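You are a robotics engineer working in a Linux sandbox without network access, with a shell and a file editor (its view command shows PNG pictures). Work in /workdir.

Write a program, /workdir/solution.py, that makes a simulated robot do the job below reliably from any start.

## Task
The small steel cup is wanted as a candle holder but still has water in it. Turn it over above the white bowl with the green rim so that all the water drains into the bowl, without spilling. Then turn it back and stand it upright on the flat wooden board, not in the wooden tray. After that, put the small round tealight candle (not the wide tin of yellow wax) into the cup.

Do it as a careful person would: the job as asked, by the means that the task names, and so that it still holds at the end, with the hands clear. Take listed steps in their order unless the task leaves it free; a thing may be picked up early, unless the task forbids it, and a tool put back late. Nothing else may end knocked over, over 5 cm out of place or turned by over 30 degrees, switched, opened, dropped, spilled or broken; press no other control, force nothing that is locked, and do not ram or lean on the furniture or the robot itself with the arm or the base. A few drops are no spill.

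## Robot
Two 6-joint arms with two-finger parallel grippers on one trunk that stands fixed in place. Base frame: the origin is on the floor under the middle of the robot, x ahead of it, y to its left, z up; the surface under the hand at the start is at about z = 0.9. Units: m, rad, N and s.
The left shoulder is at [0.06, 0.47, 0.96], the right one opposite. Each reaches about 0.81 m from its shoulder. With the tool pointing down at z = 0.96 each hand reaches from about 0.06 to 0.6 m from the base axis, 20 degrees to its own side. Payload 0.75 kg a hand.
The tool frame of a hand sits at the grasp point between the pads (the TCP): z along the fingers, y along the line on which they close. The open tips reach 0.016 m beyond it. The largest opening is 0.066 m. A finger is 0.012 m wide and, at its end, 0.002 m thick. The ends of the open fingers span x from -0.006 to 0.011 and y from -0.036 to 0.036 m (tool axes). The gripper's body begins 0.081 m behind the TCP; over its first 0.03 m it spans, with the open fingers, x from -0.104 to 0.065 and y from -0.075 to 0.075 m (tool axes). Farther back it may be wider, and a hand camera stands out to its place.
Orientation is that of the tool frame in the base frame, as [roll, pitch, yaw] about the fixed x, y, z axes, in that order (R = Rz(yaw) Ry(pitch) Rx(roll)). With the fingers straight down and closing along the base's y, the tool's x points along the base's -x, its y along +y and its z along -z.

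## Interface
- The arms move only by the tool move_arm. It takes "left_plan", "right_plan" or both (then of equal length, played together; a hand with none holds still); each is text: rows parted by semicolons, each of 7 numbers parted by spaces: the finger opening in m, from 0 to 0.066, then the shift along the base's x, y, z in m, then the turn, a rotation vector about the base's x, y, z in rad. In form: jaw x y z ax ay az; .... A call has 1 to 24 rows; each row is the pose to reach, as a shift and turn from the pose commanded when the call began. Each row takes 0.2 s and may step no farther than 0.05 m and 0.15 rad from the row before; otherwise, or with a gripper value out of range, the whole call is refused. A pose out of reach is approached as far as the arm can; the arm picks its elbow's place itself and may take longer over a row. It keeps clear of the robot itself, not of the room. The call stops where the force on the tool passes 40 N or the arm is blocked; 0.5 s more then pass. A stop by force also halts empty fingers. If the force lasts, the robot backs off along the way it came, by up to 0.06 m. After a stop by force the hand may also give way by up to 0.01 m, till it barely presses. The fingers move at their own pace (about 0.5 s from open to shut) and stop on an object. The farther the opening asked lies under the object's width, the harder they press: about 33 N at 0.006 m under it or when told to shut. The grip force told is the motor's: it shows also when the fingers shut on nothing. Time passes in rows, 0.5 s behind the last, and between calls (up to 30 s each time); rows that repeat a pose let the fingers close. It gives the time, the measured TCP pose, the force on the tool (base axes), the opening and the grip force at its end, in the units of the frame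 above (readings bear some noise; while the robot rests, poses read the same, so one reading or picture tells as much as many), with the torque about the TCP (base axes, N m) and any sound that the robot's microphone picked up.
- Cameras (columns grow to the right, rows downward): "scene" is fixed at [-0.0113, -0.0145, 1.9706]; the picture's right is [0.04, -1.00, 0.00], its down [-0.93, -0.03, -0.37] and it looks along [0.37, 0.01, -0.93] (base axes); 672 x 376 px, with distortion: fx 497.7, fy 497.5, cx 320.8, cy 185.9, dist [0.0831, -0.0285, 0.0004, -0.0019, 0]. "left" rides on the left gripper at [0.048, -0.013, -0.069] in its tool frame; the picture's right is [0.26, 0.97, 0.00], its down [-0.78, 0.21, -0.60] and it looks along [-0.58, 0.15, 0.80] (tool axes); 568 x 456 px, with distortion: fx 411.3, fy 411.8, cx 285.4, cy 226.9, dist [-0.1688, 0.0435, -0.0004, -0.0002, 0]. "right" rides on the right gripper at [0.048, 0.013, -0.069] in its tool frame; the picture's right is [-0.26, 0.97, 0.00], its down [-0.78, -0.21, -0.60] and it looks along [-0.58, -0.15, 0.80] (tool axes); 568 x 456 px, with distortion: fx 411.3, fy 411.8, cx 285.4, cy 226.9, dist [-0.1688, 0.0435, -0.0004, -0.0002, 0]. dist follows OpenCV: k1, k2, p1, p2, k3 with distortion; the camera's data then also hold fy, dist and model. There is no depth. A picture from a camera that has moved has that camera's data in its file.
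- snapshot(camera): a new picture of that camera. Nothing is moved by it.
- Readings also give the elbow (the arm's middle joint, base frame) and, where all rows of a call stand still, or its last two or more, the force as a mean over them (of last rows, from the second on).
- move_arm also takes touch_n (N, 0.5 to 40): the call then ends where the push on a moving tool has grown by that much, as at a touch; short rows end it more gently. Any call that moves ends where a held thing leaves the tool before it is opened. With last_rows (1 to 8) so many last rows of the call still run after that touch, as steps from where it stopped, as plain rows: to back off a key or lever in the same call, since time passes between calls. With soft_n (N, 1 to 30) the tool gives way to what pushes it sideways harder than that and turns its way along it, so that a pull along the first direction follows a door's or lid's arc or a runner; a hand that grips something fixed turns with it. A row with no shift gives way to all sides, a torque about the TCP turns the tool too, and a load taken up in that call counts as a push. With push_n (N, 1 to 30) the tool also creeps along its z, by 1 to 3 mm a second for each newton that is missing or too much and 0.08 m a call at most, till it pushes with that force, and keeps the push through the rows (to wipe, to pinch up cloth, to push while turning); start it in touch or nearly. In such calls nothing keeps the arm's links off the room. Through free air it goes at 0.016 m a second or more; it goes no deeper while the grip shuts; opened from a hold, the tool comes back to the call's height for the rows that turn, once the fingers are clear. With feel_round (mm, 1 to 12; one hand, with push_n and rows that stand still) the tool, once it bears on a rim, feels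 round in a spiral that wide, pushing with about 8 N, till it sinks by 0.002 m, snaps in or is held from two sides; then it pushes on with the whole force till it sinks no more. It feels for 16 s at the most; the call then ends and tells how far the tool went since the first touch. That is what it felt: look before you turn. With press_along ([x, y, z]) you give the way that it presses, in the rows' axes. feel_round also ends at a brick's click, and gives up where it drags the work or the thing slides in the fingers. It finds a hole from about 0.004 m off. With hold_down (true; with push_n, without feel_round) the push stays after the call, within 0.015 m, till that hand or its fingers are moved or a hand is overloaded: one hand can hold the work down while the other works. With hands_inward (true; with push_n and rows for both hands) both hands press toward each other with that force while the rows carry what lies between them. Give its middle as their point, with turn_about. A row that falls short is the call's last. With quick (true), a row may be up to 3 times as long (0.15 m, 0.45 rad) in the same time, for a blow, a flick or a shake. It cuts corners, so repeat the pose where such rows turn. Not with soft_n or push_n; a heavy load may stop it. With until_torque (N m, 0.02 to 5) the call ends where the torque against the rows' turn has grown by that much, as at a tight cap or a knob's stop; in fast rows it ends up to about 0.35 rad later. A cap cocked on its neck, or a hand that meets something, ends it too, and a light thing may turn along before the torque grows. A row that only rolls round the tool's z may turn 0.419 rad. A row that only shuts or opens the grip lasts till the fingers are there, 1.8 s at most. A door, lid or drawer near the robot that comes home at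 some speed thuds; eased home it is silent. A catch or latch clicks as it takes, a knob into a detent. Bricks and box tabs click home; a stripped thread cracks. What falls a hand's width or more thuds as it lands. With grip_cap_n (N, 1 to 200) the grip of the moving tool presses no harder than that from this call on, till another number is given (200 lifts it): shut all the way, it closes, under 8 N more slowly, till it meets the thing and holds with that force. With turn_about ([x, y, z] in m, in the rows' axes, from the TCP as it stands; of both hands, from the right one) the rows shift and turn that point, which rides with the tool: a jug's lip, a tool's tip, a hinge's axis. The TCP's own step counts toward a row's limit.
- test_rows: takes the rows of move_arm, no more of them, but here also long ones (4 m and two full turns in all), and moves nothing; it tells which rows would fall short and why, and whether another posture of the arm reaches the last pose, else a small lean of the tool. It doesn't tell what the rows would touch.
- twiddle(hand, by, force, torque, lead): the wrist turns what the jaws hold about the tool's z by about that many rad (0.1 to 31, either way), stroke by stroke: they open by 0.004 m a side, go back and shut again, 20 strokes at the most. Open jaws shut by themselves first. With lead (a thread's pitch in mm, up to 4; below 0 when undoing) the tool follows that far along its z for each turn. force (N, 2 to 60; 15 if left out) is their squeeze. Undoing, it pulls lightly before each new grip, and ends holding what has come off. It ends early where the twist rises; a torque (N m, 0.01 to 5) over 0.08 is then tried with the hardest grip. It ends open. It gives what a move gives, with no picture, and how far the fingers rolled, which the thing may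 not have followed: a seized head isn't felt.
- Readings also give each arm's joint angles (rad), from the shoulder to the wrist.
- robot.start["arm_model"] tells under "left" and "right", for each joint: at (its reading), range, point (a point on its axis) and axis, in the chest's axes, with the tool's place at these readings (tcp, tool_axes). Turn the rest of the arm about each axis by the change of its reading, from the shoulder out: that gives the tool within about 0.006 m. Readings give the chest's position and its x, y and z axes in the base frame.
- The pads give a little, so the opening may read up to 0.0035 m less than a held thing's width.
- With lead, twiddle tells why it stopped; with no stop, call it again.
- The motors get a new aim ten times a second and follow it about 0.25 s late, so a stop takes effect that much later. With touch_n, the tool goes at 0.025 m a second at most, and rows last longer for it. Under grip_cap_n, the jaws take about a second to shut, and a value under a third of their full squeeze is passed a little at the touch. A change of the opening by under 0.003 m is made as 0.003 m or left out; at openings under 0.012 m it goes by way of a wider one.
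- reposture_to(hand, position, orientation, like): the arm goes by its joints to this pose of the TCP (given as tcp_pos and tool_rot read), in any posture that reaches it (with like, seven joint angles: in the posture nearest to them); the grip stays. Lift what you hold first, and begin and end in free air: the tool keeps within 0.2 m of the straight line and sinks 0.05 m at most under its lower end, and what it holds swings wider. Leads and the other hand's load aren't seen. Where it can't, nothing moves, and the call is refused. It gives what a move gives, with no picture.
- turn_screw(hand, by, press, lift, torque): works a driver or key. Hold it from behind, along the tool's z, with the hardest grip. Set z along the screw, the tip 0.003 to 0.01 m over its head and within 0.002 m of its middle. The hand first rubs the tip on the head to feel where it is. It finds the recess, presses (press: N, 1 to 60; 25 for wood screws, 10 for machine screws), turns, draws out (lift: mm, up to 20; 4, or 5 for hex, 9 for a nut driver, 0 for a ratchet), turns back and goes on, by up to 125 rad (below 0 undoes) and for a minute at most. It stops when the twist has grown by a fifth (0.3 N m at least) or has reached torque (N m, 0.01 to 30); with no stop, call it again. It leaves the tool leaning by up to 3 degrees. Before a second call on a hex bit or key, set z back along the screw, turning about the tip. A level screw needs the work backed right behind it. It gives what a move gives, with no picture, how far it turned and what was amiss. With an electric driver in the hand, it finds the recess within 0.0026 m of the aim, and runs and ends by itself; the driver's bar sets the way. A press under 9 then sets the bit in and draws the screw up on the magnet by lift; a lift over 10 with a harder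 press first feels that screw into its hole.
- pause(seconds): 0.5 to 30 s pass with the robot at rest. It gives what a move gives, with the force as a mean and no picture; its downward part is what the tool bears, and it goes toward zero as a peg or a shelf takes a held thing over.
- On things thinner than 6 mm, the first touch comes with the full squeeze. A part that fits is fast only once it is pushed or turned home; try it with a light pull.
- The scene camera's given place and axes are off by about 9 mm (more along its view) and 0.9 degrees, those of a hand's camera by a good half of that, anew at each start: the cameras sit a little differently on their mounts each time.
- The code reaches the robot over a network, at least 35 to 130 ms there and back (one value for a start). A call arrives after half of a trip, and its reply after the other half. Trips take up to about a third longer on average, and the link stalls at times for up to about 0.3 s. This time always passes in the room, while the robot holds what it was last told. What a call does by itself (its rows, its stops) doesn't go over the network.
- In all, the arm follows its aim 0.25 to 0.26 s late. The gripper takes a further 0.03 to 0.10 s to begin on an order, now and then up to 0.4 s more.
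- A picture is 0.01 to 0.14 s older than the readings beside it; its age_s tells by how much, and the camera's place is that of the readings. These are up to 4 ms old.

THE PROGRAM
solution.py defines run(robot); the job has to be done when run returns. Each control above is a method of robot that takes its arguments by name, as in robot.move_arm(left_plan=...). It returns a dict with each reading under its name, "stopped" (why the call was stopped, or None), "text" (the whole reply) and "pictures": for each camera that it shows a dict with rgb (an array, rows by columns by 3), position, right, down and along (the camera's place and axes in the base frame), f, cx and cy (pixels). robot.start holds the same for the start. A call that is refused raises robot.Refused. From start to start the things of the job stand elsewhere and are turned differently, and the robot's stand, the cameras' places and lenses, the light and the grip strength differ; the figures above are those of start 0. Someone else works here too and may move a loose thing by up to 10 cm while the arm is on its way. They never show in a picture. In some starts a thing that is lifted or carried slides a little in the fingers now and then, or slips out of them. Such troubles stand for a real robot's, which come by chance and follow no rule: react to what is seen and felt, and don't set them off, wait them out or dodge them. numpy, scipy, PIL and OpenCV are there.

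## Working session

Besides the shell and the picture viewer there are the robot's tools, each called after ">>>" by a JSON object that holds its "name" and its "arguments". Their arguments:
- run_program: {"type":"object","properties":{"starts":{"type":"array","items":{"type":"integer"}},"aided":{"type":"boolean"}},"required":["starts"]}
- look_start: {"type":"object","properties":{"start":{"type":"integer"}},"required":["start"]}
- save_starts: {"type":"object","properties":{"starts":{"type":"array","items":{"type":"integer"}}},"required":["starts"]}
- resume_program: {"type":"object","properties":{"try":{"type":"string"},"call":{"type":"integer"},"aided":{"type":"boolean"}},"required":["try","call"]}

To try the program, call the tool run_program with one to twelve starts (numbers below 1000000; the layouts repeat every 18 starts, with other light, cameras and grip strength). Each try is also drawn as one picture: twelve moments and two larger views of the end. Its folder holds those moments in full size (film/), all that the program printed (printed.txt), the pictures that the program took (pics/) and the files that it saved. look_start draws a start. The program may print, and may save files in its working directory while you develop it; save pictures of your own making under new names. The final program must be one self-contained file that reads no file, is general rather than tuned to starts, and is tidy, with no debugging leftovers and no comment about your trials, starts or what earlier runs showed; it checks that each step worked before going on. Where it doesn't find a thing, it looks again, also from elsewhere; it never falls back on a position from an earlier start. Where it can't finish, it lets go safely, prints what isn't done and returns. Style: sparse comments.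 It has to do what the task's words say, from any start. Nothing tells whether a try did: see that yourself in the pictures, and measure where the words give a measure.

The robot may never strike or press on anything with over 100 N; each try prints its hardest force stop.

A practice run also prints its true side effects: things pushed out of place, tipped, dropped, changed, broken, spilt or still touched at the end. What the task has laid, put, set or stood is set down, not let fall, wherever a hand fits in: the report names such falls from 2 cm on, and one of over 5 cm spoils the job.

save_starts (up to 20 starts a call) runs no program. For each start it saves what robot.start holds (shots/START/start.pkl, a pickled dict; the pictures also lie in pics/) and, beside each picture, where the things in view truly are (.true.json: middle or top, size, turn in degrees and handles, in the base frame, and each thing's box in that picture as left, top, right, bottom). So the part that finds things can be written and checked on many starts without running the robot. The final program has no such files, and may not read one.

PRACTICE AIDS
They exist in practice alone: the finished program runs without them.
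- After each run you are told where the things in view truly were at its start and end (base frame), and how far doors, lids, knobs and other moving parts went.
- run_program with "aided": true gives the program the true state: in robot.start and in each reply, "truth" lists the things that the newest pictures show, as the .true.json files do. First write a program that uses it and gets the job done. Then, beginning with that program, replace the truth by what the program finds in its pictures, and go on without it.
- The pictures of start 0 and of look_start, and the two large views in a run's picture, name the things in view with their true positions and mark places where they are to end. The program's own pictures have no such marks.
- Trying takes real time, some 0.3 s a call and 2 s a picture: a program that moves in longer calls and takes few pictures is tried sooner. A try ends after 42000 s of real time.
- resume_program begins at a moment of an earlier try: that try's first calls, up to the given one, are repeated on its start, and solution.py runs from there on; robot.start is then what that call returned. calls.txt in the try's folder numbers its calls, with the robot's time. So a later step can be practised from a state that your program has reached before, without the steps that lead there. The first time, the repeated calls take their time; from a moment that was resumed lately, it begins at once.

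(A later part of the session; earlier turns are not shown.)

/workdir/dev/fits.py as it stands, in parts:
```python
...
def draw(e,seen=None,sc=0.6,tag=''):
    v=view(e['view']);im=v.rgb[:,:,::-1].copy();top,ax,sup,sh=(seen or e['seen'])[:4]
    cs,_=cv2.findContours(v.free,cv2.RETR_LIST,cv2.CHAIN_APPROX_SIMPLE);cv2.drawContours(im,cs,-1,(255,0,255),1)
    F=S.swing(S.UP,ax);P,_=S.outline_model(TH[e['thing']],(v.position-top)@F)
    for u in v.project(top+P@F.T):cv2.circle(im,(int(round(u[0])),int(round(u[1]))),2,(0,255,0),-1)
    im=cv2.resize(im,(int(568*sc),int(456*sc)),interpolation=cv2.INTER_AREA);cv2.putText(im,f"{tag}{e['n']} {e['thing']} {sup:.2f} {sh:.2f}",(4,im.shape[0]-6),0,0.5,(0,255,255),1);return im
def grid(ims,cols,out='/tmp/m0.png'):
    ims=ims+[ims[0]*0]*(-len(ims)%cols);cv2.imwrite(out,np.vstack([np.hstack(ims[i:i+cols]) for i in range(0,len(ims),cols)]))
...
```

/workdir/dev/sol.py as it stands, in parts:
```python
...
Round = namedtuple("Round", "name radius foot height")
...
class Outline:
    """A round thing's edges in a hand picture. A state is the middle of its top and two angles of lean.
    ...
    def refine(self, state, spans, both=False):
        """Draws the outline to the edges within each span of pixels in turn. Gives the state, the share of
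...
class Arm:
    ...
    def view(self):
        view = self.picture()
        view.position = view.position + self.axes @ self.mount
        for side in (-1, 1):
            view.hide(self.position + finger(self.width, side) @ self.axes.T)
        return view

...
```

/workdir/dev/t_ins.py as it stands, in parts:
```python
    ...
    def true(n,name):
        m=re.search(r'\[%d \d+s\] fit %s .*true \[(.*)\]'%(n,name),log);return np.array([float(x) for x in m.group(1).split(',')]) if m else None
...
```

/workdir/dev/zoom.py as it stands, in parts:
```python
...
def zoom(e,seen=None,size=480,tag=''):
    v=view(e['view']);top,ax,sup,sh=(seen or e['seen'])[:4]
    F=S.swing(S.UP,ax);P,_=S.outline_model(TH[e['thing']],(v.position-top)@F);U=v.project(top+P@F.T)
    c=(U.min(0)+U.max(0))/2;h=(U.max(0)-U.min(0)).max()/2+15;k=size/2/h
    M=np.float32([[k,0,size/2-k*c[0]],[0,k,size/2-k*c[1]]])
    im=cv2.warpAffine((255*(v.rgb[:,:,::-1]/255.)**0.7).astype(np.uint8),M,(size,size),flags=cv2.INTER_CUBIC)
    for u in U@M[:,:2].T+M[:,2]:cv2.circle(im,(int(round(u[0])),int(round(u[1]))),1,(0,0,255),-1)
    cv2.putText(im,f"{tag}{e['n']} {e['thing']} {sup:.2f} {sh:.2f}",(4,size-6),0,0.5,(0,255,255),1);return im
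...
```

```bash
cd /workdir && cat runs/017_start2/log.txt | cut -c1-200 | grep -v "move " | tail -50; cat dev/devlog.py; cat dev/fits.py dev/zoom.py
```

```text
[36 62s] check_hold top [-17.8  -0.5 -13.6] pitch 45 w 52.2 secure True
[37 62s] likeness 0.93
[37 62s] notice (0.03,) board True [ 366. -330.  920.] true [0.364, -0.321, 0.91] tilt 0
[39 67s] fit cup [ 366. -329. 1064.] off [-1.7  1.2 -0.1] axis [-2.1 -1. ] sup 0.90 shown 0.62 true [0.363, -0.319, 1.041] tilt 3
[39 67s] check_hold top [-16.5   0.5 -14.8] pitch 45 w 52.2 secure True
[42 71s] likeness 0.93
[43 71s] fit cup [ 367. -327.  991.] off [-0.5  0.8  1. ] axis [-2.2  0.1] sup 0.88 shown 0.65 true [0.363, -0.318, 0.966] tilt 2
[43 71s] check_hold top [-16.8   1.3 -15.9] pitch 45 w 52.2 secure True
[48 77s] lower True z 948.9 bottom 922.0
[50 79s] grip (0.066, 200) w 65.9 at [ 367.9 -328.8  949.2]
[52 82s] fit cup [ 368. -330.  969.] off [-0.4 -2.6 -2.5] axis [0.7 0.2] sup 0.92 shown 0.74 true [0.363, -0.318, 0.945] tilt 0
[54 86s] likeness 0.78
[54 86s] notice (0.03,) board True [ 366. -330.  920.] true [0.364, -0.321, 0.91] tilt 0
[54 86s] notice (0.03,) cup True [ 363. -329.  970.] true [0.363, -0.318, 0.945] tilt 0
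[54 86s] STEP insert_tealight
[55 86s] likeness 0.78
[55 86s] notice (0.03,) board True [ 366. -330.  920.] true [0.364, -0.321, 0.91] tilt 0
[55 86s] notice (0.03,) cup True [ 363. -329.  970.] true [0.363, -0.318, 0.945] tilt 0
[56 86s] notice (0.03,) tealight True [ 278. -158.  915.] true [0.28, -0.149, 0.91] tilt 0
[56 86s] PICK right tealight pitch 90 slew 0
[56 86s] grip (0.066, 200) w 65.9 at [ 303.3 -468.9 1159.6]
[58 91s] fit tealight [ 280. -157.  921.] off [1.6 0.9 6. ] axis [1.8 1.6] sup 0.84 shown 1.00 true [0.28, -0.149, 0.91] tilt 0
[61 93s] fit tealight [ 281. -156.  922.] off [1.3 0.9 0.9] axis [2.7 2.6] sup 0.87 shown 1.00 true [0.28, -0.149, 0.91] tilt 0
[64 96s] fit tealight [ 281. -156.  922.] off [0.5 0.7 0.4] axis [2.5 2. ] sup 0.85 shown 1.00 true [0.28, -0.149, 0.91] tilt 0
[64 96s] register [34.9 -3.3  0. ]
[67 102s] grip (0, 12) w 36.7 at [ 285.7 -152.3  930.7]
[69 104s] fit tealight [ 284. -155.  946.] off [ 1.9 -1.   0.4] axis [5.6 1.3] sup 0.83 shown 0.78 true [0.282, -0.148, 0.934] tilt 0
[69 104s] check_hold top [ 4.5 -0.6  8.1] pitch 90 w 36.7 secure True
[71 107s] fit tealight [ 354. -262. 1047.] off [-0.2  0.3 -1.5] axis [ 0.3 -0.5] sup 0.83 shown 0.80 true [0.355, -0.256, 1.037] tilt 3
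[71 107s] check_hold top [ 4.6 -0.3  9.6] pitch 90 w 36.7 secure True
[72 107s] fit cup [ 360. -324.  971.] off [-6.   2.7  0.9] axis [ 2.7 -1.2] sup 0.93 shown 0.67 true [0.363, -0.318, 0.945] tilt 0
[74 110s] fit tealight [ 363. -326. 1013.] off [-0.6 -0.2  0.7] axis [0.9 0.6] sup 0.83 shown 0.81 true [0.364, -0.323, 1.003] tilt 3
[74 110s] check_hold top [ 5.2 -0.2  8.9] pitch 90 w 36.7 secure True
[75 110s] fit cup [ 362. -322.  969.] off [-0.6  3.1 -2.9] axis [ 1.6 -1.8] sup 0.91 shown 0.60 true [0.363, -0.318, 0.945] tilt 0
[77 112s] fit tealight [ 363. -323.  996.] off [-0.2  0.4 -0.1] axis [ 1.5 -0.6] sup 0.82 shown 0.80 true [0.364, -0.32, 0.986] tilt 2
[77 112s] check_hold top [5.2 0.3 8.9] pitch 90 w 36.7 secure True
[78 112s] fit cup [ 361. -321.  972.] off [-1.7  1.8  3.5] axis [ 0.  -1.2] sup 0.95 shown 0.55 true [0.363, -0.318, 0.945] tilt 0
[81 115s] RELEASE cup true [0.363, -0.318, 0.945] tilt 0 tea true [0.363, -0.318, 0.966] tilt 3 hold [5.2 0.3 8.9]
[83 118s] grip (0.0417, 12) w 41.8 at [ 365.7 -319.5  985.5]
[85 121s] grip (0.0187, 12) w 17.6 at [ 366.  -320.3  985.9]
[89 127s] grip (0.066, 200) w 65.9 at [ 349.2 -329.3 1047.7]
[90 127s] fit cup [ 359. -322.  972.] off [-2.6  0.3 -0.4] axis [2.5 0. ] sup 0.91 shown 1.00 true [0.363, -0.318, 0.945] tilt 0
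[91 129s] grip (0.066, 200) w 65.9 at [ 363.7 -320.1 1013.8]
[92 129s] fit cup [ 361. -321.  972.] off [1.6 0.3 0.5] axis [ 2.5 -0.1] sup 0.91 shown 1.00 true [0.363, -0.318, 0.945] tilt 0
[93 129s] fit tealight [ 359. -321.  943.] off [-1.3  0.2  3. ] axis [-2.1 -1.4] sup 0.79 shown 1.00 true [0.362, -0.318, 0.934] tilt 0
[93 129s] STEP confirm
[95 133s] likeness 0.79
[95 133s] notice (0.03,) board True [ 369. -327.  920.] true [0.364, -0.321, 0.91] tilt 0
[95 133s] notice (0.03,) cup True [ 381. -311.  970.] true [0.363, -0.318, 0.945] tilt 0
[95 133s] END


# ======== development logging
import pickle as _pk, time as _tm
_L = {"n": 0, "fits": [], "f": open("log.txt", "w"), "clock": 0, "truth": None, "scenes": []}
np.set_printoptions(precision=1, suppress=True, linewidth=200)
def _log(*a):
    print(f"[{_L['n']} {_L['clock']:.0f}s]", *a, file=_L["f"], flush=True)
class _Proxy:
    def __init__(s, r): s.r = r; s.start = r.start; s.Refused = r.Refused
    def __getattr__(s, k):
        def call(**kw):
            o = getattr(s.r, k)(**kw); _L["n"] += 1; _L["clock"] = o.get("clock", _L["clock"])
            if o.get("truth"): _L["truth"] = o["truth"]
            if o.get("stopped"): _log("STOPPED", o["stopped"])
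            if "heard" in o.get("text", "") and k != "snapshot": _log("HEARD", o["text"][o["text"].index("heard"):].split("\n")[0][:60])
            if k == "snapshot" and kw["camera"] == "scene": _L["scenes"].append((_L["n"], o["pictures"]["scene"], o.get("truth")))
            return o
        return call
def _truth(name):
    for t in _L["truth"] or []:
        if name in t["name"] and "centre" in t: return f"true {t['centre']} tilt {t.get('tilt')}"
    return ""
_fit = fit_round
def fit_round(view, thing, guess, search, axis=UP, **kw):
    s = _fit(view, thing, guess, search, axis, **kw)
    _log("fit", thing.name, (s.top * 1000).round(), "off", (s.top - guess) * 1000, "axis", np.degrees(s.axis[:2]), f"sup {s.support:.2f} shown {s.shown:.2f}", _truth(thing.name))
    _L["fits"].append(dict(n=_L["n"], view=dict(vars(view)), thing=thing.name, guess=guess, search=search, axis=axis, kw=kw, seen=tuple(s)))
    return s
def _wrap(cls, name, show):
    old = getattr(cls, name)
    def new(self, *a, **k):
        try:
            r = old(self, *a, **k)
        except Trouble as t:
            _log(name, "TROUBLE", t); raise
        m = show(self, r, *a, **k)
        if m: _log(name, m)
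        return r
    setattr(cls, name, new)
def _mv(s, r, *p, **k):
    e = (s.position - p[-1][0]) * 1000
    return f"{s.side[0]} to {(p[-1][0] * 1000).round()} err {e} rot {np.degrees(np.linalg.norm(rotvec(s.axes @ p[-1][1].T))):.1f} w {s.width * 1000:.1f}" + (f" within {k['within']}" if k.get("within") else "")
_wrap(Arm, "move", _mv)
_wrap(Arm, "lower", lambda s, r, *a: f"{r} z {s.position[2] * 1000:.1f} bottom {(s.position + s.axes @ s.held.top)[2] * 1000 - s.held.thing.height * 1000:.1f}")
_wrap(Arm, "grip", lambda s, r, *a: f"{a} w {s.width * 1000:.1f} at {s.position * 1000}")
_wrap(Arm, "calibrate", lambda s, r: f"{r} {s.mount * 1000}")
_wrap(Arm, "check_hold", lambda arm, r: f"top {arm.held.top * 1000} pitch {np.degrees(arm.held.pitch):.0f} w {arm.width * 1000:.1f} secure {arm.held.secure()}")
_wrap(Job, "notice", lambda s, r, v, t, *a: f"{a} {getattr(t, 'name', 'board')} {r} {((s.room.board.top if t is Board else s.room.tops[t]) * 1000).round() if r else ''} {_truth(getattr(t, 'name', 'board'))}")
_wrap(Job, "register", lambda s, r, *a: f"{s.shift * 1000}")
_pick = Job.pick
def _p(s, arm, thing, stance, heading):
    _log("PICK", arm.side, thing.name, f"pitch {np.degrees(np.arcsin(-stance[2, 2])):.0f} slew {np.degrees(heading - arm.linkage.heading(s.room.tops[thing])):.0f}")
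    return _pick(s, arm, thing, stance, heading)
Job.pick = _p
_grip = Arm.grip
def _g(s, opening, force=200):
    if s.held and s.held.thing is TEALIGHT and _L["truth"]:
        s.picture(); _log("RELEASE cup", _truth("cup"), "tea", _truth("tealight"), "hold", s.held.top * 1000)
    return _grip(s, opening, force)
Arm.grip = _g
_like = likeness
def likeness(*a):
    r = _like(*a); _log("likeness", round(float(r), 2)); return r
_att = attempt
def attempt(robot, action):
    _log("STEP", getattr(action, "__name__", "")); r = _att(robot, action)
    if not r: _log("FAILED")
    return r
_run = run
def run(robot):
    try:
        _run(_Proxy(robot))
    finally:
        _log("END")
        _pk.dump(dict(fits=_L["fits"], scenes=_L["scenes"]), open("log.pkl", "wb"))
import sys,pickle,cv2,numpy as np,sol as S
def view(d):
    v=S.View.__new__(S.View);v.__dict__.update(d);return v
TH={t.name:t for t in(S.CUP,S.BOWL,S.TEALIGHT)}
def draw(e,seen=None,sc=0.6,tag=''):
    v=view(e['view']);im=v.rgb[:,:,::-1].copy();top,ax,sup,sh=(seen or e['seen'])[:4]
    cs,_=cv2.findContours(v.free,cv2.RETR_LIST,cv2.CHAIN_APPROX_SIMPLE);cv2.drawContours(im,cs,-1,(255,0,255),1)
    F=S.swing(S.UP,ax);P,_=S.outline_model(TH[e['thing']],(v.position-top)@F)
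    for u in v.project(top+P@F.T):cv2.circle(im,(int(round(u[0])),int(round(u[1]))),2,(0,255,0),-1)
    im=cv2.resize(im,(int(568*sc),int(456*sc)),interpolation=cv2.INTER_AREA);cv2.putText(im,f"{tag}{e['n']} {e['thing']} {sup:.2f} {sh:.2f}",(4,im.shape[0]-6),0,0.5,(0,255,255),1);return im
def grid(ims,cols,out='/tmp/m0.png'):
    ims=ims+[ims[0]*0]*(-len(ims)%cols);cv2.imwrite(out,np.vstack([np.hstack(ims[i:i+cols]) for i in range(0,len(ims),cols)]))
if __name__=='__main__':
    F=pickle.load(open(sys.argv[1]+'/log.pkl','rb'))['fits'];a,b=(int(x) for x in sys.argv[2:4]) if len(sys.argv)>2 else (0,999)
    grid([draw(e) for e in F if a<=e['n']<=b],5)
from fits import *
def zoom(e,seen=None,size=480,tag=''):
    v=view(e['view']);top,ax,sup,sh=(seen or e['seen'])[:4]
    F=S.swing(S.UP,ax);P,_=S.outline_model(TH[e['thing']],(v.position-top)@F);U=v.project(top+P@F.T)
    c=(U.min(0)+U.max(0))/2;h=(U.max(0)-U.min(0)).max()/2+15;k=size/2/h
    M=np.float32([[k,0,size/2-k*c[0]],[0,k,size/2-k*c[1]]])
    im=cv2.warpAffine((255*(v.rgb[:,:,::-1]/255.)**0.7).astype(np.uint8),M,(size,size),flags=cv2.INTER_CUBIC)
    for u in U@M[:,:2].T+M[:,2]:cv2.circle(im,(int(round(u[0])),int(round(u[1]))),1,(0,0,255),-1)
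    cv2.putText(im,f"{tag}{e['n']} {e['thing']} {sup:.2f} {sh:.2f}",(4,size-6),0,0.5,(0,255,255),1);return im
def entry(a):
    r,n=a.split(':');return [e for e in pickle.load(open(f'../runs/{r}/log.pkl','rb'))['fits'] if e['n']==int(n)][0]
if __name__=='__main__':
    grid([zoom(entry(a)) for a in sys.argv[1:]],3)
```

```bash
cd /workdir/dev && python - <<'E'
from zoom import *
F=pickle.load(open('../runs/017_start11/log.pkl','rb'))['fits']
G=pickle.load(open('../runs/017_start2/log.pkl','rb'))['fits']
ims=[]
a=[e for e in F if e['n']==91]; ims+= [zoom(a[0],size=400),zoom(a[1],size=400)]
for n in (93,103,107,111): ims.append(zoom([e for e in F if e['n']==n][0],size=400))
for n in (69,71): ims.append(zoom([e for e in G if e['n']==n][0],size=400,tag='s2 '))
grid(ims,4)
grid([draw([e for e in F if e['n']==n][0]) for n in (23,26,31,34,91,93,103,126)],4,'/tmp/m1.png')
E
```

```text
(no output)
```

View /tmp/m0.png

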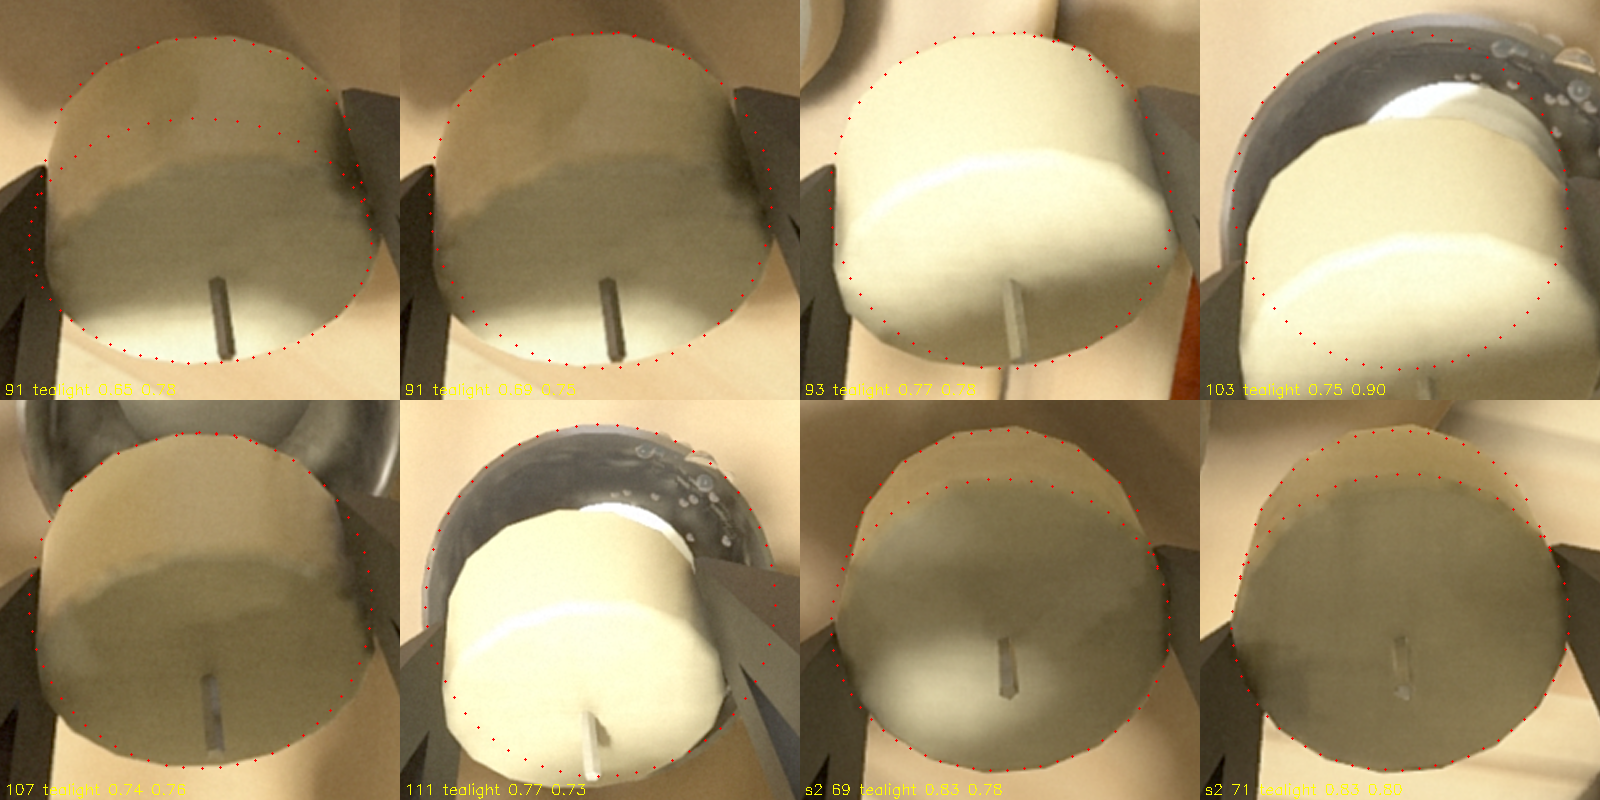

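View /tmp/m1.png

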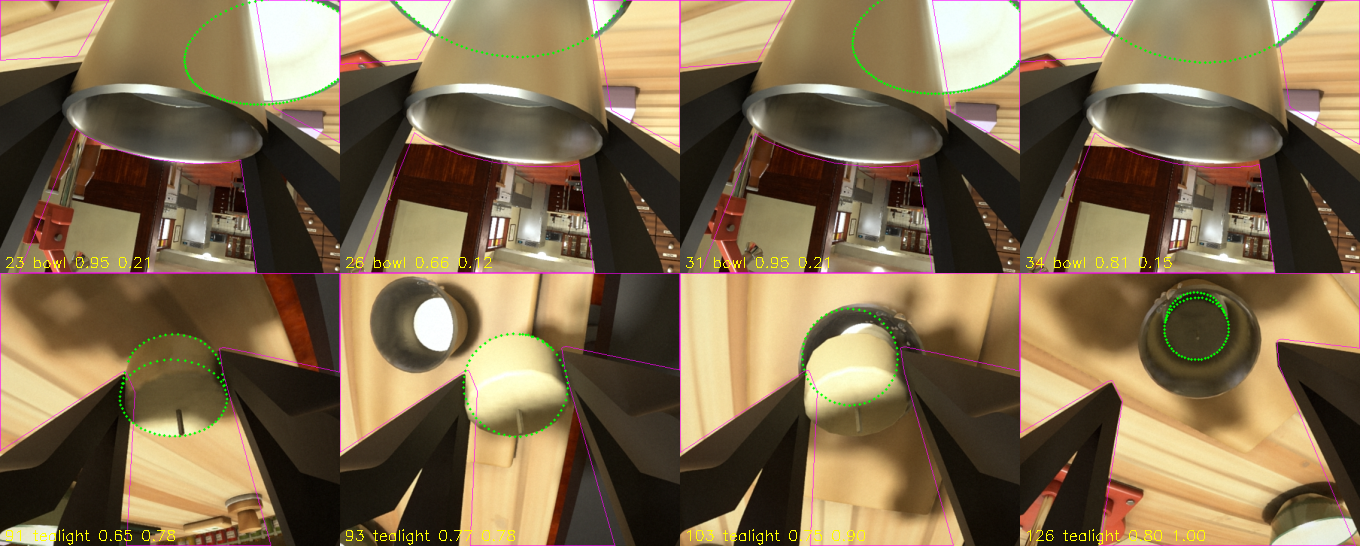

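```bash
cd /workdir/dev && cat parts/h_plan.py parts/e_kin.py parts/f_room.py; python - <<'E'
import json
for t in json.load(open('../shots/0/pics/000_scene.true.json')) if False else []: pass
import glob
f=glob.glob('../shots/0/**/*scene*.true.json',recursive=True)[0]
d=json.load(open(f))
for t in (d if isinstance(d,list) else d.get('things',d)):
    if 'tealight' in str(t): print(t)
E
```

```text
# ---------------------------------------------------------------- planning

SLEWS = np.radians([0, 15, -15, 30, -30, 45, -45, 60, -60])
POUR_TILTS = np.radians(np.arange(0, 161, 10))

Choice = namedtuple("Choice", "cost value")
NO_CHOICE = Choice(np.inf, None)


def cheapest(choices):
    return min(choices, key=lambda choice: choice.cost, default=NO_CHOICE)


def planned_hold(thing, pitch):
    stance = tool_axes(0, pitch)
    pad, depth = GRIPS[thing]
    return Held(thing, pad + depth * UP @ stance, UP @ stance)


def approach(thing, top, axes, up=UP):
    """TCP positions for a far look, a near look, just before the grasp and at the grasp."""
    pad, depth = GRIPS[thing]
    grasp = top - depth * up - axes @ pad
    if thing is CUP:
        return top + axes @ [0.015, 0, -0.08], top + axes @ [0.012, 0, -0.04], grasp - 0.024 * ahead_of(axes), grasp
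    return top + axes @ [0.02, 0, -0.085], top + axes @ [0, 0, -0.045], grasp + 0.014 * up, grasp


def best_heading(arm, room, held, top):
    """The heading from which the hand best takes or leaves a thing at this top."""
    choices = []
    for slew in SLEWS:
        heading = arm.linkage.heading(top) + slew
        position, axes = held.pose(top, heading)
        stops = approach(held.thing, top, axes)[1:3] + (position,)
        cost = max(arm.linkage.strain(stop, axes) for stop in stops) + 0.5 * slew ** 2
        if cost < cheapest(choices).cost:
            points = np.concatenate([arm.points(stop, axes, OPEN) for stop in stops[1:]])
            choices.append(Choice(cost + 4 * room.crowding(points, held.thing), heading))
    return cheapest(choices)


def pour_poses(arm, room, held, side, slew, drift):
    """Tool poses that tip the cup toward `side` of the fingers, low over the bowl, or None if out of reach.

    Tipping swings the tool round; all but the share `drift` of that is undone, to spare the wrist."""
    bowl = room.tops[BOWL]
    toward = turn(UP, side)[:, 0]
    lip = held.top + CUP.radius * toward @ held.stance
    poses = []
    for tilt in POUR_TILTS:
        tipped = turn(np.cross(UP, toward), tilt) @ held.stance
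        heading = turn(UP, arm.linkage.heading(bowl) + slew - (1 - drift) * np.arctan2(tipped[1, 2], tipped[0, 2]))
        axes = heading @ tipped
        # Water may run back along the wall, so the cup's foot has to be over the bowl as well as its lip.
        lead = np.interp(tilt, np.radians([90, 135]), [0.018, -0.012])
        position = bowl + lead * heading @ toward - axes @ lip
        position[2] += bowl[2] + 0.012 - (position + held.points() @ axes.T)[:, 2].min()
        position[2] += max(0.022 - room.headroom(arm.points(position, axes, 2 * CUP.radius), 0.02, CUP), 0)
        if arm.linkage.strain(position, axes) == np.inf:
            return None
        poses.append((position, axes))
    heights = np.array([position[2] for position, _ in poses])
    heights = np.maximum(heights, ndimage.gaussian_filter1d(heights, 1, mode="nearest"))
    return [(np.r_[position[:2], height], axes) for (position, axes), height in zip(poses, heights)]


def bowl_lookout(arm, room, axes):
    """The pose from which the hand's camera sees the bowl beside the cup."""
    return np.r_[room.tops[BOWL][:2], CARRY] - 0.06 * ahead_of(axes) - 0.075 * arm.window * axes[:, 1], axes


def best_pour(arm, room, held):
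    if not held.secure():
        return NO_CHOICE
    choices = []
    for sense, side, slew, drift in product((1, -1), np.radians([45, 58, 70]), np.radians([0, 14, 28]), (0.2, 0.45, 0.7)):
        way = (-sense * side, sense * slew, drift)
        poses = pour_poses(arm, room, held, *way)
        if poses is None:
            continue
        jump = np.abs(np.diff([arm.linkage.joints(*pose) for pose in poses], axis=0)).max()
        fall = np.mean([position[2] for position, _ in poses[5:10]]) - room.tops[BOWL][2] - 0.05
        poses.append(bowl_lookout(arm, room, poses[0][1]))
        cost = max(arm.linkage.strain(*pose) for pose in poses) + 4 * max(jump - 0.25, 0) + 30 * fall
        cost += 2 * (side - 0.9) ** 2 - 0.3 * drift
        if jump < 0.6 and cost < cheapest(choices).cost:
            points = np.concatenate([arm.points(*pose, 2 * CUP.radius) for pose in poses[::2] + poses[-1:]])
            choices.append(Choice(cost + 4 * room.crowding(points, CUP, BOWL), way))
    return cheapest(choices)


def distances(spots, point):
    return np.linalg.norm((spots - point)[:, :2], axis=1)


def best_spot(arm, room, held, spots, costs, spacing, later=lambda top: 0):
    """The top position and heading for setting the held thing down on one of the spots."""
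    best, costs = NO_CHOICE, costs.copy()
    while costs.min() < best.cost:
        index = costs.argmin()
        top = spots[index] + held.thing.height * UP
        way = best_heading(arm, room, held, top)
        if costs[index] + way.cost < best.cost:
            best = cheapest([best, Choice(costs[index] + way.cost + later(top), (top, way.value))])
        costs[distances(spots, top) < spacing] = np.inf
    return best


def board_spot(arm, room, held, filler):
    """A place well inside the board's edges that the arm `filler` reaches from above."""
    grid = np.array([[x, y, 0] for x in np.linspace(-0.07, 0.07, 11) for y in np.linspace(-0.028, 0.028, 5)])
    spots = room.board.top + grid @ turn(UP, room.board.yaw).T
    beyond = np.maximum(distances(spots, filler.linkage.shoulder) - 0.49, 0)
    return best_spot(arm, room, held, spots, 60 * beyond + 1.2 * ((grid[:, :2] / [0.07, 0.035]) ** 2).sum(1), 0.01)


def free_spot(arm, room, held, start, later=lambda top: 0):
    """A bare place on the table or the board for leaving the thing for a while, not far from `start`."""
    spots = np.array([[x, y, TABLE] for x in np.arange(0.2, 0.56, 0.012) for y in np.arange(-0.42, 0.43, 0.012)])
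    margin = board_margin(room.board, spots)
    spots[margin > 0, 2] += BOARD_HEIGHT
    space = np.where(margin > 0, margin, np.minimum(room.lookup(room.bare, spots), -margin))
    for thing, top in room.tops.items():
        if thing is not held.thing:
            space = np.minimum(space, distances(spots, top) - thing.radius)
    space -= held.thing.radius
    costs = 2 * distances(spots, start) + 3 * np.maximum(1 - space / 0.045, 0) ** 2
    return best_spot(arm, room, held, spots, np.where(space > 0.012, costs, np.inf), 0.028, later)


def best_insertion(arm, room, held):
    """The heading for bringing the tealight into the cup; a leaning hand gets in less deep."""
    way = best_heading(arm, room, held, room.tops[CUP] + 0.025 * UP)
    return Choice(way.cost + 2 * abs(held.pitch - np.pi / 2), way.value)

# ---------------------------------------------------------------- the arm's geometry

def tool_axes(heading, pitch, roll=0.0):
    """The tool pointing along a heading, pitched down from level and rolled about its own z."""
    return turn(UP, heading) @ turn([0, 1, 0], np.pi / 2 + pitch) @ turn(UP, roll)


def swing(start, end):
    """The least turn that takes one direction to another."""
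    normal = np.cross(start, end)
    return turn(unit(normal), np.arctan2(np.linalg.norm(normal), start @ end))


def ahead_of(axes):
    return unit(np.cross(axes[:, 1], UP))


def eased(count):
    share = np.arange(1, count + 1) / count
    return share * share * (3 - 2 * share)


JOINT_RANGE = np.array([[-2.4, -0.1, 0.5, -2.8, 0.25, -2.8], [2.4, 2.7, 2.6, 2.8, 2.0, 2.8]])
SPAN = 0.585


class Linkage:
    """Elbow-up kinematics. Joints: heading, upper arm's rise, elbow's bend, forearm roll, wrist bend, hand roll."""

    def __init__(self, model, chest):
        points = np.array(model["point"])
        self.shoulder = points[1] + np.round(chest, 2)
        self.upper = np.linalg.norm(points[3] - points[1])
        self.fore = np.linalg.norm(points[5] - points[3])
        self.hand = np.linalg.norm(np.array(model["tcp"]) - points[5])

    def heading(self, point):
        return np.arctan2(point[1] - self.shoulder[1], point[0] - self.shoulder[0])

    def joints(self, position, axes):
        wrist = position - self.hand * axes[:, 2] - self.shoulder
        span = np.clip(np.linalg.norm(wrist), 0.05, self.upper + self.fore - 1e-6)
        heading = np.arctan2(wrist[1], wrist[0])
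        bend = np.arccos((span ** 2 - self.upper ** 2 - self.fore ** 2) / (2 * self.upper * self.fore))
        rise = np.arctan2(wrist[2], np.hypot(*wrist[:2]))
        rise += np.arctan2(self.fore * np.sin(bend), self.upper + self.fore * np.cos(bend))
        m = tool_axes(heading, bend - rise).T @ axes
        return np.array([heading, rise, bend, np.arctan2(m[1, 2], m[0, 2]),
                         np.arccos(np.clip(m[2, 2], -1, 1)), np.arctan2(m[2, 1], -m[2, 0])])

    def strain(self, position, axes):
        """0 for an easy posture, 1 at the end of a joint's range, infinite beyond."""
        joints = self.joints(position, axes)
        slack = np.minimum(joints - JOINT_RANGE[0], JOINT_RANGE[1] - joints).min()
        return np.inf if slack < 0 else max(1 - slack / 0.3, 0) ** 2

    def within_reach(self, position, axes):
        """The position, drawn in on its level as far as the arm's length demands."""
        wrist = position - self.hand * axes[:, 2] - self.shoulder
        excess = np.hypot(*wrist[:2]) - np.sqrt(max(SPAN ** 2 - wrist[2] ** 2, 0.01))
        return position - max(excess, 0) * unit(wrist * [1, 1, 0])

    def links(self, joints):
        """Elbow, wrist, TCP and the tool's axes."""
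        heading, rise, bend, twist, flex, roll = joints
        forearm = tool_axes(heading, bend - rise)
        elbow = self.shoulder + self.upper * tool_axes(heading, -rise)[:, 2]
        wrist = elbow + self.fore * forearm[:, 2]
        axes = forearm @ turn(UP, twist) @ turn([0, 1, 0], flex) @ turn(UP, roll)
        return elbow, wrist, wrist + self.hand * axes[:, 2], axes



def block(xs, ys, zs):
    """Points over a box, about 0.025 apart."""
    spans = [np.linspace(a, b, int(np.ceil(abs(b - a) / 0.025)) + 1) for a, b in (xs, ys, zs)]
    return np.stack(np.meshgrid(*spans), -1).reshape(-1, 3)


def finger(opening, side):
    back = np.repeat([0, 0.015, 0.04, 0.07, 0.097], 4)
    half = np.tile([-1, 1, -1, 1], 5) * (0.005 + 0.2 * back)
    thick = np.tile([0, 0, 1, 1], 5) * (0.0015 + 0.42 * back)
    return np.c_[0.004 + half, side * (opening / 2 + thick), 0.016 - back]


HAND_BODY = (block((-0.04, 0.04), (-0.078, 0.078), (-0.111, -0.081)),
             block((-0.115, -0.03), (-0.025, 0.025), (-0.15, -0.081)),
             block((0.04, 0.074), (-0.033, 0.033), (-0.099, -0.063)),
             np.concatenate([0.045 * ring(8) - UP * back for back in (0.13, 0.165, 0.2, 0.235)]))


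def hand_parts(opening):
    """Convex parts of the hand as points in the tool frame."""
    return (finger(opening, -1), finger(opening, 1)) + HAND_BODY


def round_points(thing, top, axis=UP):
    across = unit(np.cross(axis, [0.1, 1, 0]))
    around = ring(12)[:, :2] @ [across, np.cross(axis, across)]
    return np.r_[top + thing.radius * around, top + thing.foot * around - thing.height * axis]


# The point of the tool that is brought onto a thing's axis, and how far under the thing's top.
GRIPS = {CUP: (np.array([0.003, 0, 0.002]), 0.020), TEALIGHT: (np.array([0.0045, 0, 0.016]), 0.009)}


class Held:
    """A thing in the fingers: its top and axis in the tool frame, and the tool's axes that keep it upright."""

    def __init__(self, thing, top, axis):
        self.thing, self.top, self.axis = thing, top, axis
        self.pitch = np.arctan2(-axis[2], -axis[0])
        self.stance = tool_axes(0, self.pitch)

    def pose(self, top, heading):
        axes = turn(UP, heading) @ self.stance
        return top - axes @ self.top, axes

    def points(self):
        return round_points(self.thing, self.top, self.axis)

    def secure(self):
        pad, planned = GRIPS[self.thing]
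        depth = (self.top - pad) @ self.axis
        return 0.3 * planned < depth < 1.7 * planned and np.linalg.norm(self.top - depth * self.axis - pad) < 0.01


# ---------------------------------------------------------------- what stands in the way

def board_margin(board, points):
    """How far inside the board's edges the points lie."""
    local = (points[..., :2] - board.top[:2]) @ turn(UP, board.yaw)[:2, :2]
    return (BOARD_SIZE / 2 - np.abs(local)).min(-1)


def distance_to(mask):
    """How far each cell is outside the mask; below zero inside it."""
    outside, inside = (cv2.distanceTransform(part.astype(np.uint8), cv2.DIST_L2, 5) for part in (~mask, mask))
    return (outside - inside) * CELL


class Room:
    """Where the things of the job are, and how far each spot of the map is from the clutter around them."""

    def __init__(self):
        self.tops = {}
        self.board = None
        self.origin = MAP[0, 0]
        self.bare = self.low = self.tall = None

    def chart(self, view):
        table, things = find_clutter(view)
        known = board_margin(self.board, MAP) > -0.012
        for thing, top in self.tops.items():
            known |= np.linalg.norm(MAP - top[:2], axis=-1) < thing.radius + 0.025
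        things &= ~known
        self.origin = MAP[0, 0]
        self.bare = distance_to(~table | things)
        self.low = distance_to(opened(things, 5))
        self.tall = distance_to(opened(things & (MAP_X > BACK)[:, None], 11))

    def shift(self, by):
        self.tops = {thing: top + by for thing, top in self.tops.items()}
        self.board = Board(self.board.top + by, self.board.yaw)
        self.origin = self.origin + by[:2]

    def lookup(self, chart, points):
        cells = (points[:, :2] - self.origin) / CELL
        return ndimage.map_coordinates(chart, cells.T, order=0, mode="nearest")

    def gaps(self, points, without):
        """For each obstacle, how far the points are beside it and above it."""
        layers = [(np.zeros(len(points)), TABLE),
                  (-board_margin(self.board, points), self.board.top[2]),
                  (self.lookup(self.low, points), TABLE + 0.06),
                  (self.lookup(self.tall, points), TABLE + 0.35)]
        layers += [(np.linalg.norm((points - top)[:, :2], axis=1) - thing.radius, top[2])
                   for thing, top in self.tops.items() if thing not in without]
        return np.array([beside for beside, _ in layers]), np.array([points[:, 2] - top for _, top in layers])

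    def crowding(self, points, *without):
        """From 0 with room to spare to over 1 at a touch; the table and the board don't count."""
        clear = np.maximum(*self.gaps(points, without))[2:].min()
        return max(1 - clear / 0.035, 0) ** 2

    def headroom(self, points, margin, *without):
        """The least height of the points over anything that is within `margin` of them sideways."""
        beside, above = self.gaps(points, without)
        return above[beside < margin].min()

{'name': 'tealight', 'centre': [0.322, -0.05, 0.91], 'size': [0.038, 0.038, 0.02], 'yaw': -126.0, 'tilt': 0, 'foot_top_z': [0.9, 0.92], 'box': [335, 216, 352, 235]}
```

```bash
cd /workdir/dev && cat parts/b_view.py parts/c_find.py; cat t_ins.py
```

```text
# ---------------------------------------------------------------- pictures

CELL = 0.002
MAP_X = np.arange(0.10, 0.80, CELL)
MAP_Y = np.arange(-0.66, 0.66, CELL)
MAP = np.dstack(np.meshgrid(MAP_X, MAP_Y, indexing="ij"))


def sample(image, pixels):
    pixels = np.asarray(pixels, np.float32)
    flat = pixels.reshape(-1, pixels.shape[-2], 2)
    values = cv2.remap(image, flat, None, cv2.INTER_LINEAR, borderMode=cv2.BORDER_REPLICATE)
    return values.reshape(pixels.shape[:-1] + image.shape[2:])


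def shifted(image, rows, cols):
    """The image as seen from (rows, cols) further on, zero outside."""
    matrix = np.float32([[1, 0, -cols], [0, 1, -rows]])
    return cv2.warpAffine(image, matrix, image.shape[1::-1])


def disc(radius):
    return cv2.getStructuringElement(cv2.MORPH_ELLIPSE, (2 * radius + 1, 2 * radius + 1))


def opened(mask, radius):
    return cv2.morphologyEx(mask.astype(np.uint8), cv2.MORPH_OPEN, disc(radius)) > 0


def colour_features(rgb, blur):
    """Log brightness, redness and yellowness."""
    r, g, b = np.log(cv2.GaussianBlur(rgb.astype(np.float32), (0, 0), blur) + 20).transpose(2, 0, 1)
    return np.dstack([(r + g + b) / 3, 1.5 * (r - g), 1.5 * (g - b)])


def gradients(image):
    """Change per pixel along columns and along rows."""
    return cv2.Sobel(image, cv2.CV_32F, 1, 0) / 8, cv2.Sobel(image, cv2.CV_32F, 0, 1) / 8


def edge_strength(across, along, half):
    """From 0 to 1: how clear an edge is, given the colour change across it and along it."""
    size = np.maximum(np.linalg.norm(across, axis=-1) - np.linalg.norm(along, axis=-1), 0)
    return size / (size + half)


class View:
    """A picture with the place of its camera and a mask of what the robot leaves in sight."""

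    def __init__(self, picture, fixed=False):
        self.fixed = fixed
        self.rgb = np.asarray(picture["rgb"])
        self.position = np.array(picture["position"], float)
        axes = np.array([picture["right"], picture["down"], picture["along"]], float).T
        self.axes = Rotation.from_matrix(axes).as_matrix()
        self.focal = np.array([picture["f"], picture.get("fy", picture["f"])], float)
        self.middle = np.array([picture["cx"], picture["cy"]], float)
        self.dist = np.array(picture.get("dist", np.zeros(5)), float)
        self.free = np.ones(self.rgb.shape[:2], np.uint8)

    def project(self, points):
        local = (points - self.position) @ self.axes
        depth = np.maximum(local[..., 2], 1e-3)
        x, y = local[..., 0] / depth, local[..., 1] / depth
        k1, k2, p1, p2, k3 = self.dist
        r2 = np.minimum(x * x + y * y, 1.5)
        radial = 1 + r2 * (k1 + r2 * (k2 + r2 * k3))
        bent = np.stack([x * radial + 2 * p1 * x * y + p2 * (r2 + 2 * x * x),
                         y * radial + p1 * (r2 + 2 * y * y) + 2 * p2 * x * y], -1)
        return np.clip(bent * self.focal + self.middle, -9000, 9000)

    def ray(self, pixel):
        matrix = np.array([[self.focal[0], 0, self.middle[0]], [0, self.focal[1], self.middle[1]], [0, 0, 1]])
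        x, y = cv2.undistortPoints(np.array([[pixel]], float), matrix, self.dist)[0, 0]
        return unit(self.axes @ [x, y, 1])

    def sees(self, pixels):
        pixels = np.asarray(pixels, np.float32)
        flat = pixels.reshape(-1, pixels.shape[-2], 2)
        return cv2.remap(self.free, flat, None, cv2.INTER_NEAREST).reshape(pixels.shape[:-1]) > 0

    def hide(self, points):
        hull = cv2.convexHull(self.project(points).round().astype(np.int32))
        cv2.fillConvexPoly(self.free, hull, 0)

    def plane(self, height):
        """The picture laid onto a level plane (rows along x, columns along y) and where it is valid."""
        pixels = self.project(np.dstack([MAP, np.full(MAP.shape[:2], height)])).astype(np.float32)
        image = cv2.remap(self.rgb, pixels, None, cv2.INTER_CUBIC, borderMode=cv2.BORDER_REPLICATE)
        return image, self.sees(pixels)


def map_point(row, col, height):
    return np.array([MAP_X[0] + row * CELL, MAP_Y[0] + col * CELL, height])


def peaks(score, spacing, count):
    rows, cols = np.nonzero((score == ndimage.maximum_filter(score, spacing)) & (score > 0))
    order = np.argsort(-score[rows, cols])[:count]
    return list(zip(rows[order], cols[order]))


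Board = namedtuple("Board", "top yaw")


def looks_like(thing, score, middle, border, around):
    """Judges an outline's score and the colours in its middle, at its border and around it."""
    brighter, _, yellower = middle - around
    if thing is CUP:
        wall = border - around
        return score > 0.4 and yellower < -0.12 and wall[0] < -0.3 and wall[1] > -0.27 and around[2] > 0.25
    if thing is BOWL:
        return score > 0.72 and brighter > 0 and yellower < -0.12
    return score > 0.68 and 0.03 < brighter < 0.75 and yellower < 0.06 and around[2] > 0.25


def find_round(view, thing):
    """Where the top of such a thing shows if it stands on the table, the likeliest place first."""
    height = TABLE + thing.height
    image, valid = view.plane(height)
    features = colour_features(image, 0.7)
    # The cup is darker than what lies around it, the other two are whiter.
    tone = -features[..., 0] if thing is CUP else features[..., 0] - features[..., 1:].sum(-1) * 0.5
    by_col, by_row = gradients(tone)
    inner = cv2.erode(valid.astype(np.uint8), np.ones((3, 3), np.uint8)).astype(np.float32)
    radius = thing.radius / CELL
    scales = (0.95, 0.975, 1.0, 1.025, 1.05) if thing is BOWL else (0.92, 1.0, 1.08)
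    total = np.zeros((len(scales),) + tone.shape, np.float32)
    seen = np.zeros_like(total)
    directions = ring(32)[:, :2]
    for dr, dc in directions:
        drop = np.maximum(-(by_row * dr + by_col * dc) - np.abs(by_row * dc - by_col * dr), 0)
        edge = drop / (drop + 0.03) * inner
        for k, scale in enumerate(scales):
            total[k] += shifted(edge, dr * radius * scale, dc * radius * scale)
            seen[k] += shifted(inner, dr * radius * scale, dc * radius * scale)
    score = (total / np.maximum(seen, 14 if thing is BOWL else 22)).max(0)
    score[MAP_X > (0.72 if thing is BOWL else 0.645)] = 0

    def colour(row, col, *shares):
        pixels = np.concatenate([[col, row] + directions * radius * share for share in shares])
        good = sample(inner, pixels) > 0.5
        return np.median(sample(features, pixels)[good], 0) if good.any() else np.full(3, np.nan)

    outside = (1.3, 1.5) if thing is BOWL else (1.4, 1.7, 2.0)
    return [map_point(*cell, height) for cell in peaks(score, int(radius), 12)
            if looks_like(thing, score[cell], colour(*cell, 0.2, 0.4, 0.6, 0.7), colour(*cell, 0.8),
                          colour(*cell, *outside))]


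def find_board(view, slack=1):
    """A plain rectangle of the board's size, or None. Its edges may be off by `slack` cells."""
    image, valid = view.plane(TABLE + BOARD_HEIGHT)
    features = colour_features(image, 0.7)
    by_col, by_row = gradients(features)
    inner = cv2.erode(valid.astype(np.uint8), np.ones((5, 5), np.uint8)).astype(np.float32)
    size = np.hypot(np.linalg.norm(by_col, axis=-1), np.linalg.norm(by_row, axis=-1))
    busy = np.clip(size / 0.04, 0, 1) ** 2 * inner
    half = (BOARD_SIZE / 2 / CELL).round().astype(int)
    side = int(np.hypot(*inner.shape)) // 2 * 2
    best, board = 0.28, None
    for yaw in np.radians(np.arange(0, 90, 2.0)):
        c, s = np.cos(yaw), np.sin(yaw)
        first, second = by_row * c + by_col * s, by_col * c - by_row * s
        layers = np.dstack([edge_strength(first, second, 0.02) * inner,
                            edge_strength(second, first, 0.02) * inner, busy, inner]).astype(np.float32)
        to_map = np.array([[c, s, 0], [-s, c, 0]])
        to_map[:, 2] = np.array(inner.shape[::-1]) / 2 - to_map[:, :2] @ [side / 2, side / 2]
        turned = cv2.warpAffine(layers, to_map, (side, side), flags=cv2.INTER_LINEAR | cv2.WARP_INVERSE_MAP)
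        across_rows, across_cols, clutter, known = cv2.split(turned)
        across_rows = cv2.dilate(across_rows, np.ones((2 * slack + 1, 1), np.uint8)) * known
        across_cols = cv2.dilate(across_cols, np.ones((1, 2 * slack + 1), np.uint8)) * known
        for (rows, cols), extra in ((half, 0), (half[::-1], np.pi / 2)):
            wide, tall = (2 * cols - 5, 1), (1, 2 * rows - 5)
            ends = (cv2.blur(across_rows, wide) + 0.02) / (cv2.blur(known, wide) + 0.1)
            flanks = (cv2.blur(across_cols, tall) + 0.02) / (cv2.blur(known, tall) + 0.1)
            sides = np.stack([np.roll(ends, rows, 0), np.roll(ends, -rows, 0),
                              np.roll(flanks, cols, 1), np.roll(flanks, -cols, 1)])
            face = (2 * cols - 9 - 2 * slack, 2 * rows - 9 - 2 * slack)
            shown = cv2.blur(known, face)
            score = 0.6 * sides.mean(0) + 0.4 * sides.min(0) - cv2.blur(clutter, face) / (shown + 1e-3)
            score[shown < 0.55] = -1
            row, col = np.unravel_index(score.argmax(), score.shape)
            x, y = to_map @ [col, row, 1]
            if score[row, col] > best and 0.2 < map_point(y, x, 0)[0] < 0.62:
                best, board = score[row, col], Board(map_point(y, x, TABLE + BOARD_HEIGHT), yaw + extra)
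    return board


def likeness(before, after, region):
    """From 0 to 1: how alike the fine detail of a region of the map is in two views from one place."""
    layers = []
    for view in (before, after):
        image, valid = view.plane(TABLE + BOARD_HEIGHT)
        region = region & (cv2.erode(valid.astype(np.uint8), disc(4)) > 0)
        layers.append(np.clip(colour_features(image, 0.8) - colour_features(image, 2.5), -0.04, 0.04))
    a, b = layers[0][region], layers[1][region]
    return np.sum(a * b) / np.sqrt(np.sum(a * a) * np.sum(b * b)) if region.sum() > 300 else 1.0


def find_clutter(view):
    """Masks on the map: the table, and what stands on it or may do so unseen."""
    image, valid = view.plane(TABLE + BOARD_HEIGHT)
    features = colour_features(image, 1.0)
    change = features - np.median(features[valid & (MAP_X > 0.25)[:, None]], 0)
    foreign = (change[..., 0] < -1.0) | (np.abs(change[..., 1]) > 0.35) | (change[..., 2] < -0.35)
    # The table's grain runs along y and shadows are soft, so sharp changes along y are outlines.
    detail = np.linalg.norm(gradients(features - colour_features(image, 4.0))[0], axis=-1)
    outlines = detail > 0.011 + 2.2 * np.median(detail[valid])

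    labels, _ = ndimage.label(opened(valid & ~foreign, 4))
    largest = labels == np.bincount(labels[labels > 0], minlength=2).argmax()
    table = np.zeros(valid.shape, np.uint8)
    cv2.fillConvexPoly(table, cv2.convexHull(cv2.findNonZero(largest.astype(np.uint8))), 1)
    table = (cv2.erode(table, disc(4)) > 0) & valid
    things = opened(~opened(~((outlines | foreign) & table), 6), 1)
    return table, things | ((MAP_X > BACK)[:, None] & ~table)
from zoom import *
import re,time
np.set_printoptions(precision=1,suppress=True)
ims=[]
for run in sys.argv[1:]:
    log=open(f'../runs/{run}/log.txt').read();F=pickle.load(open(f'../runs/{run}/log.pkl','rb'))['fits']
    def true(n,name):
        m=re.search(r'\[%d \d+s\] fit %s .*true \[(.*)\]'%(n,name),log);return np.array([float(x) for x in m.group(1).split(',')]) if m else None
    for p,e in zip(F,F[1:]):
        if p['thing']=='tealight' and e['thing']=='cup' and e['n']==p['n']+1:
            t=time.time();s=S.fit_round(view(e['view']),S.CUP,e['guess'],e['search'],e['axis'],**e['kw']);t=time.time()-t
            rel=true(e['n'],'cup')+[0,0,.025]-true(p['n'],'tealight')-[0,0,.005]
            print(run,e['n'],'old err',(e['seen'][0]-p['seen'][0]-rel)*1000,'new err',(s.top-p['seen'][0]-rel)*1000,np.degrees(s.axis[:2]),round(s.support,2),round(s.shown,2),round(t,2))
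            ims.append(zoom(e,s,380))
grid(ims[:12],4)
```

```bash
cd /workdir/dev && cat > t_tea.py <<'E'
from zoom import *
import glob,re
E=[]
for run in sorted(glob.glob('../runs/01[3-9]*')):
    try: F=pickle.load(open(run+'/log.pkl','rb'))['fits']
    except Exception: continue
    last=None
    for e in F:
        if e['thing']=='tealight' and e['n']!=last and e['seen'][2]>0.62 and e['seen'][3]>0.99: E.append((run,e))
        last=e['n']
print(len(E))
E=[x for x in E if np.linalg.norm(x[1]['seen'][0]-view(x[1]['view']).position)<0.15][:16]
print(len(E))
for h in (0.013,0.015,0.017,0.019):
  for r in (0.0175,0.018,0.0187):
    T=S.Round('tealight',r,0.0187,h);S.TEALIGHT=T
    sup=[];ax=[]
    for run,e in E:
        o=S.Outline(view(e['view']),T,e['seen'][0],e['axis'],0.08,0.015)
        st,s,sh=o.refine(np.r_[e['seen'][0],0,0],(9,7,5,3,2,1.5));sup.append(s);ax.append(np.degrees(st[3:]))
    print(h,r,np.mean(sup).round(3),np.mean(ax,0).round(1))
grid([zoom(e,size=400) for _,e in E[:8]],4)
E
python t_tea.py
```

```text
50
16
0.013 0.0175 0.746 [-1.7  0.3]
0.013 0.018 0.778 [-0.3  0. ]
0.013 0.0187 0.773 [ 1.4 -0.2]
0.015 0.0175 0.773 [-2.5  0.1]
0.015 0.018 0.792 [-0.8 -0. ]
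0.015 0.0187 0.799 [ 1.3 -0.3]
0.017 0.0175 0.779 [-3.4 -0. ]
0.017 0.018 0.799 [-1.7 -0.2]
0.017 0.0187 0.811 [ 0.6 -0.3]
0.019 0.0175 0.773 [-4.5 -0.1]
0.019 0.018 0.797 [-2.7 -0.3]
0.019 0.0187 0.812 [-0.4 -0.4]
```

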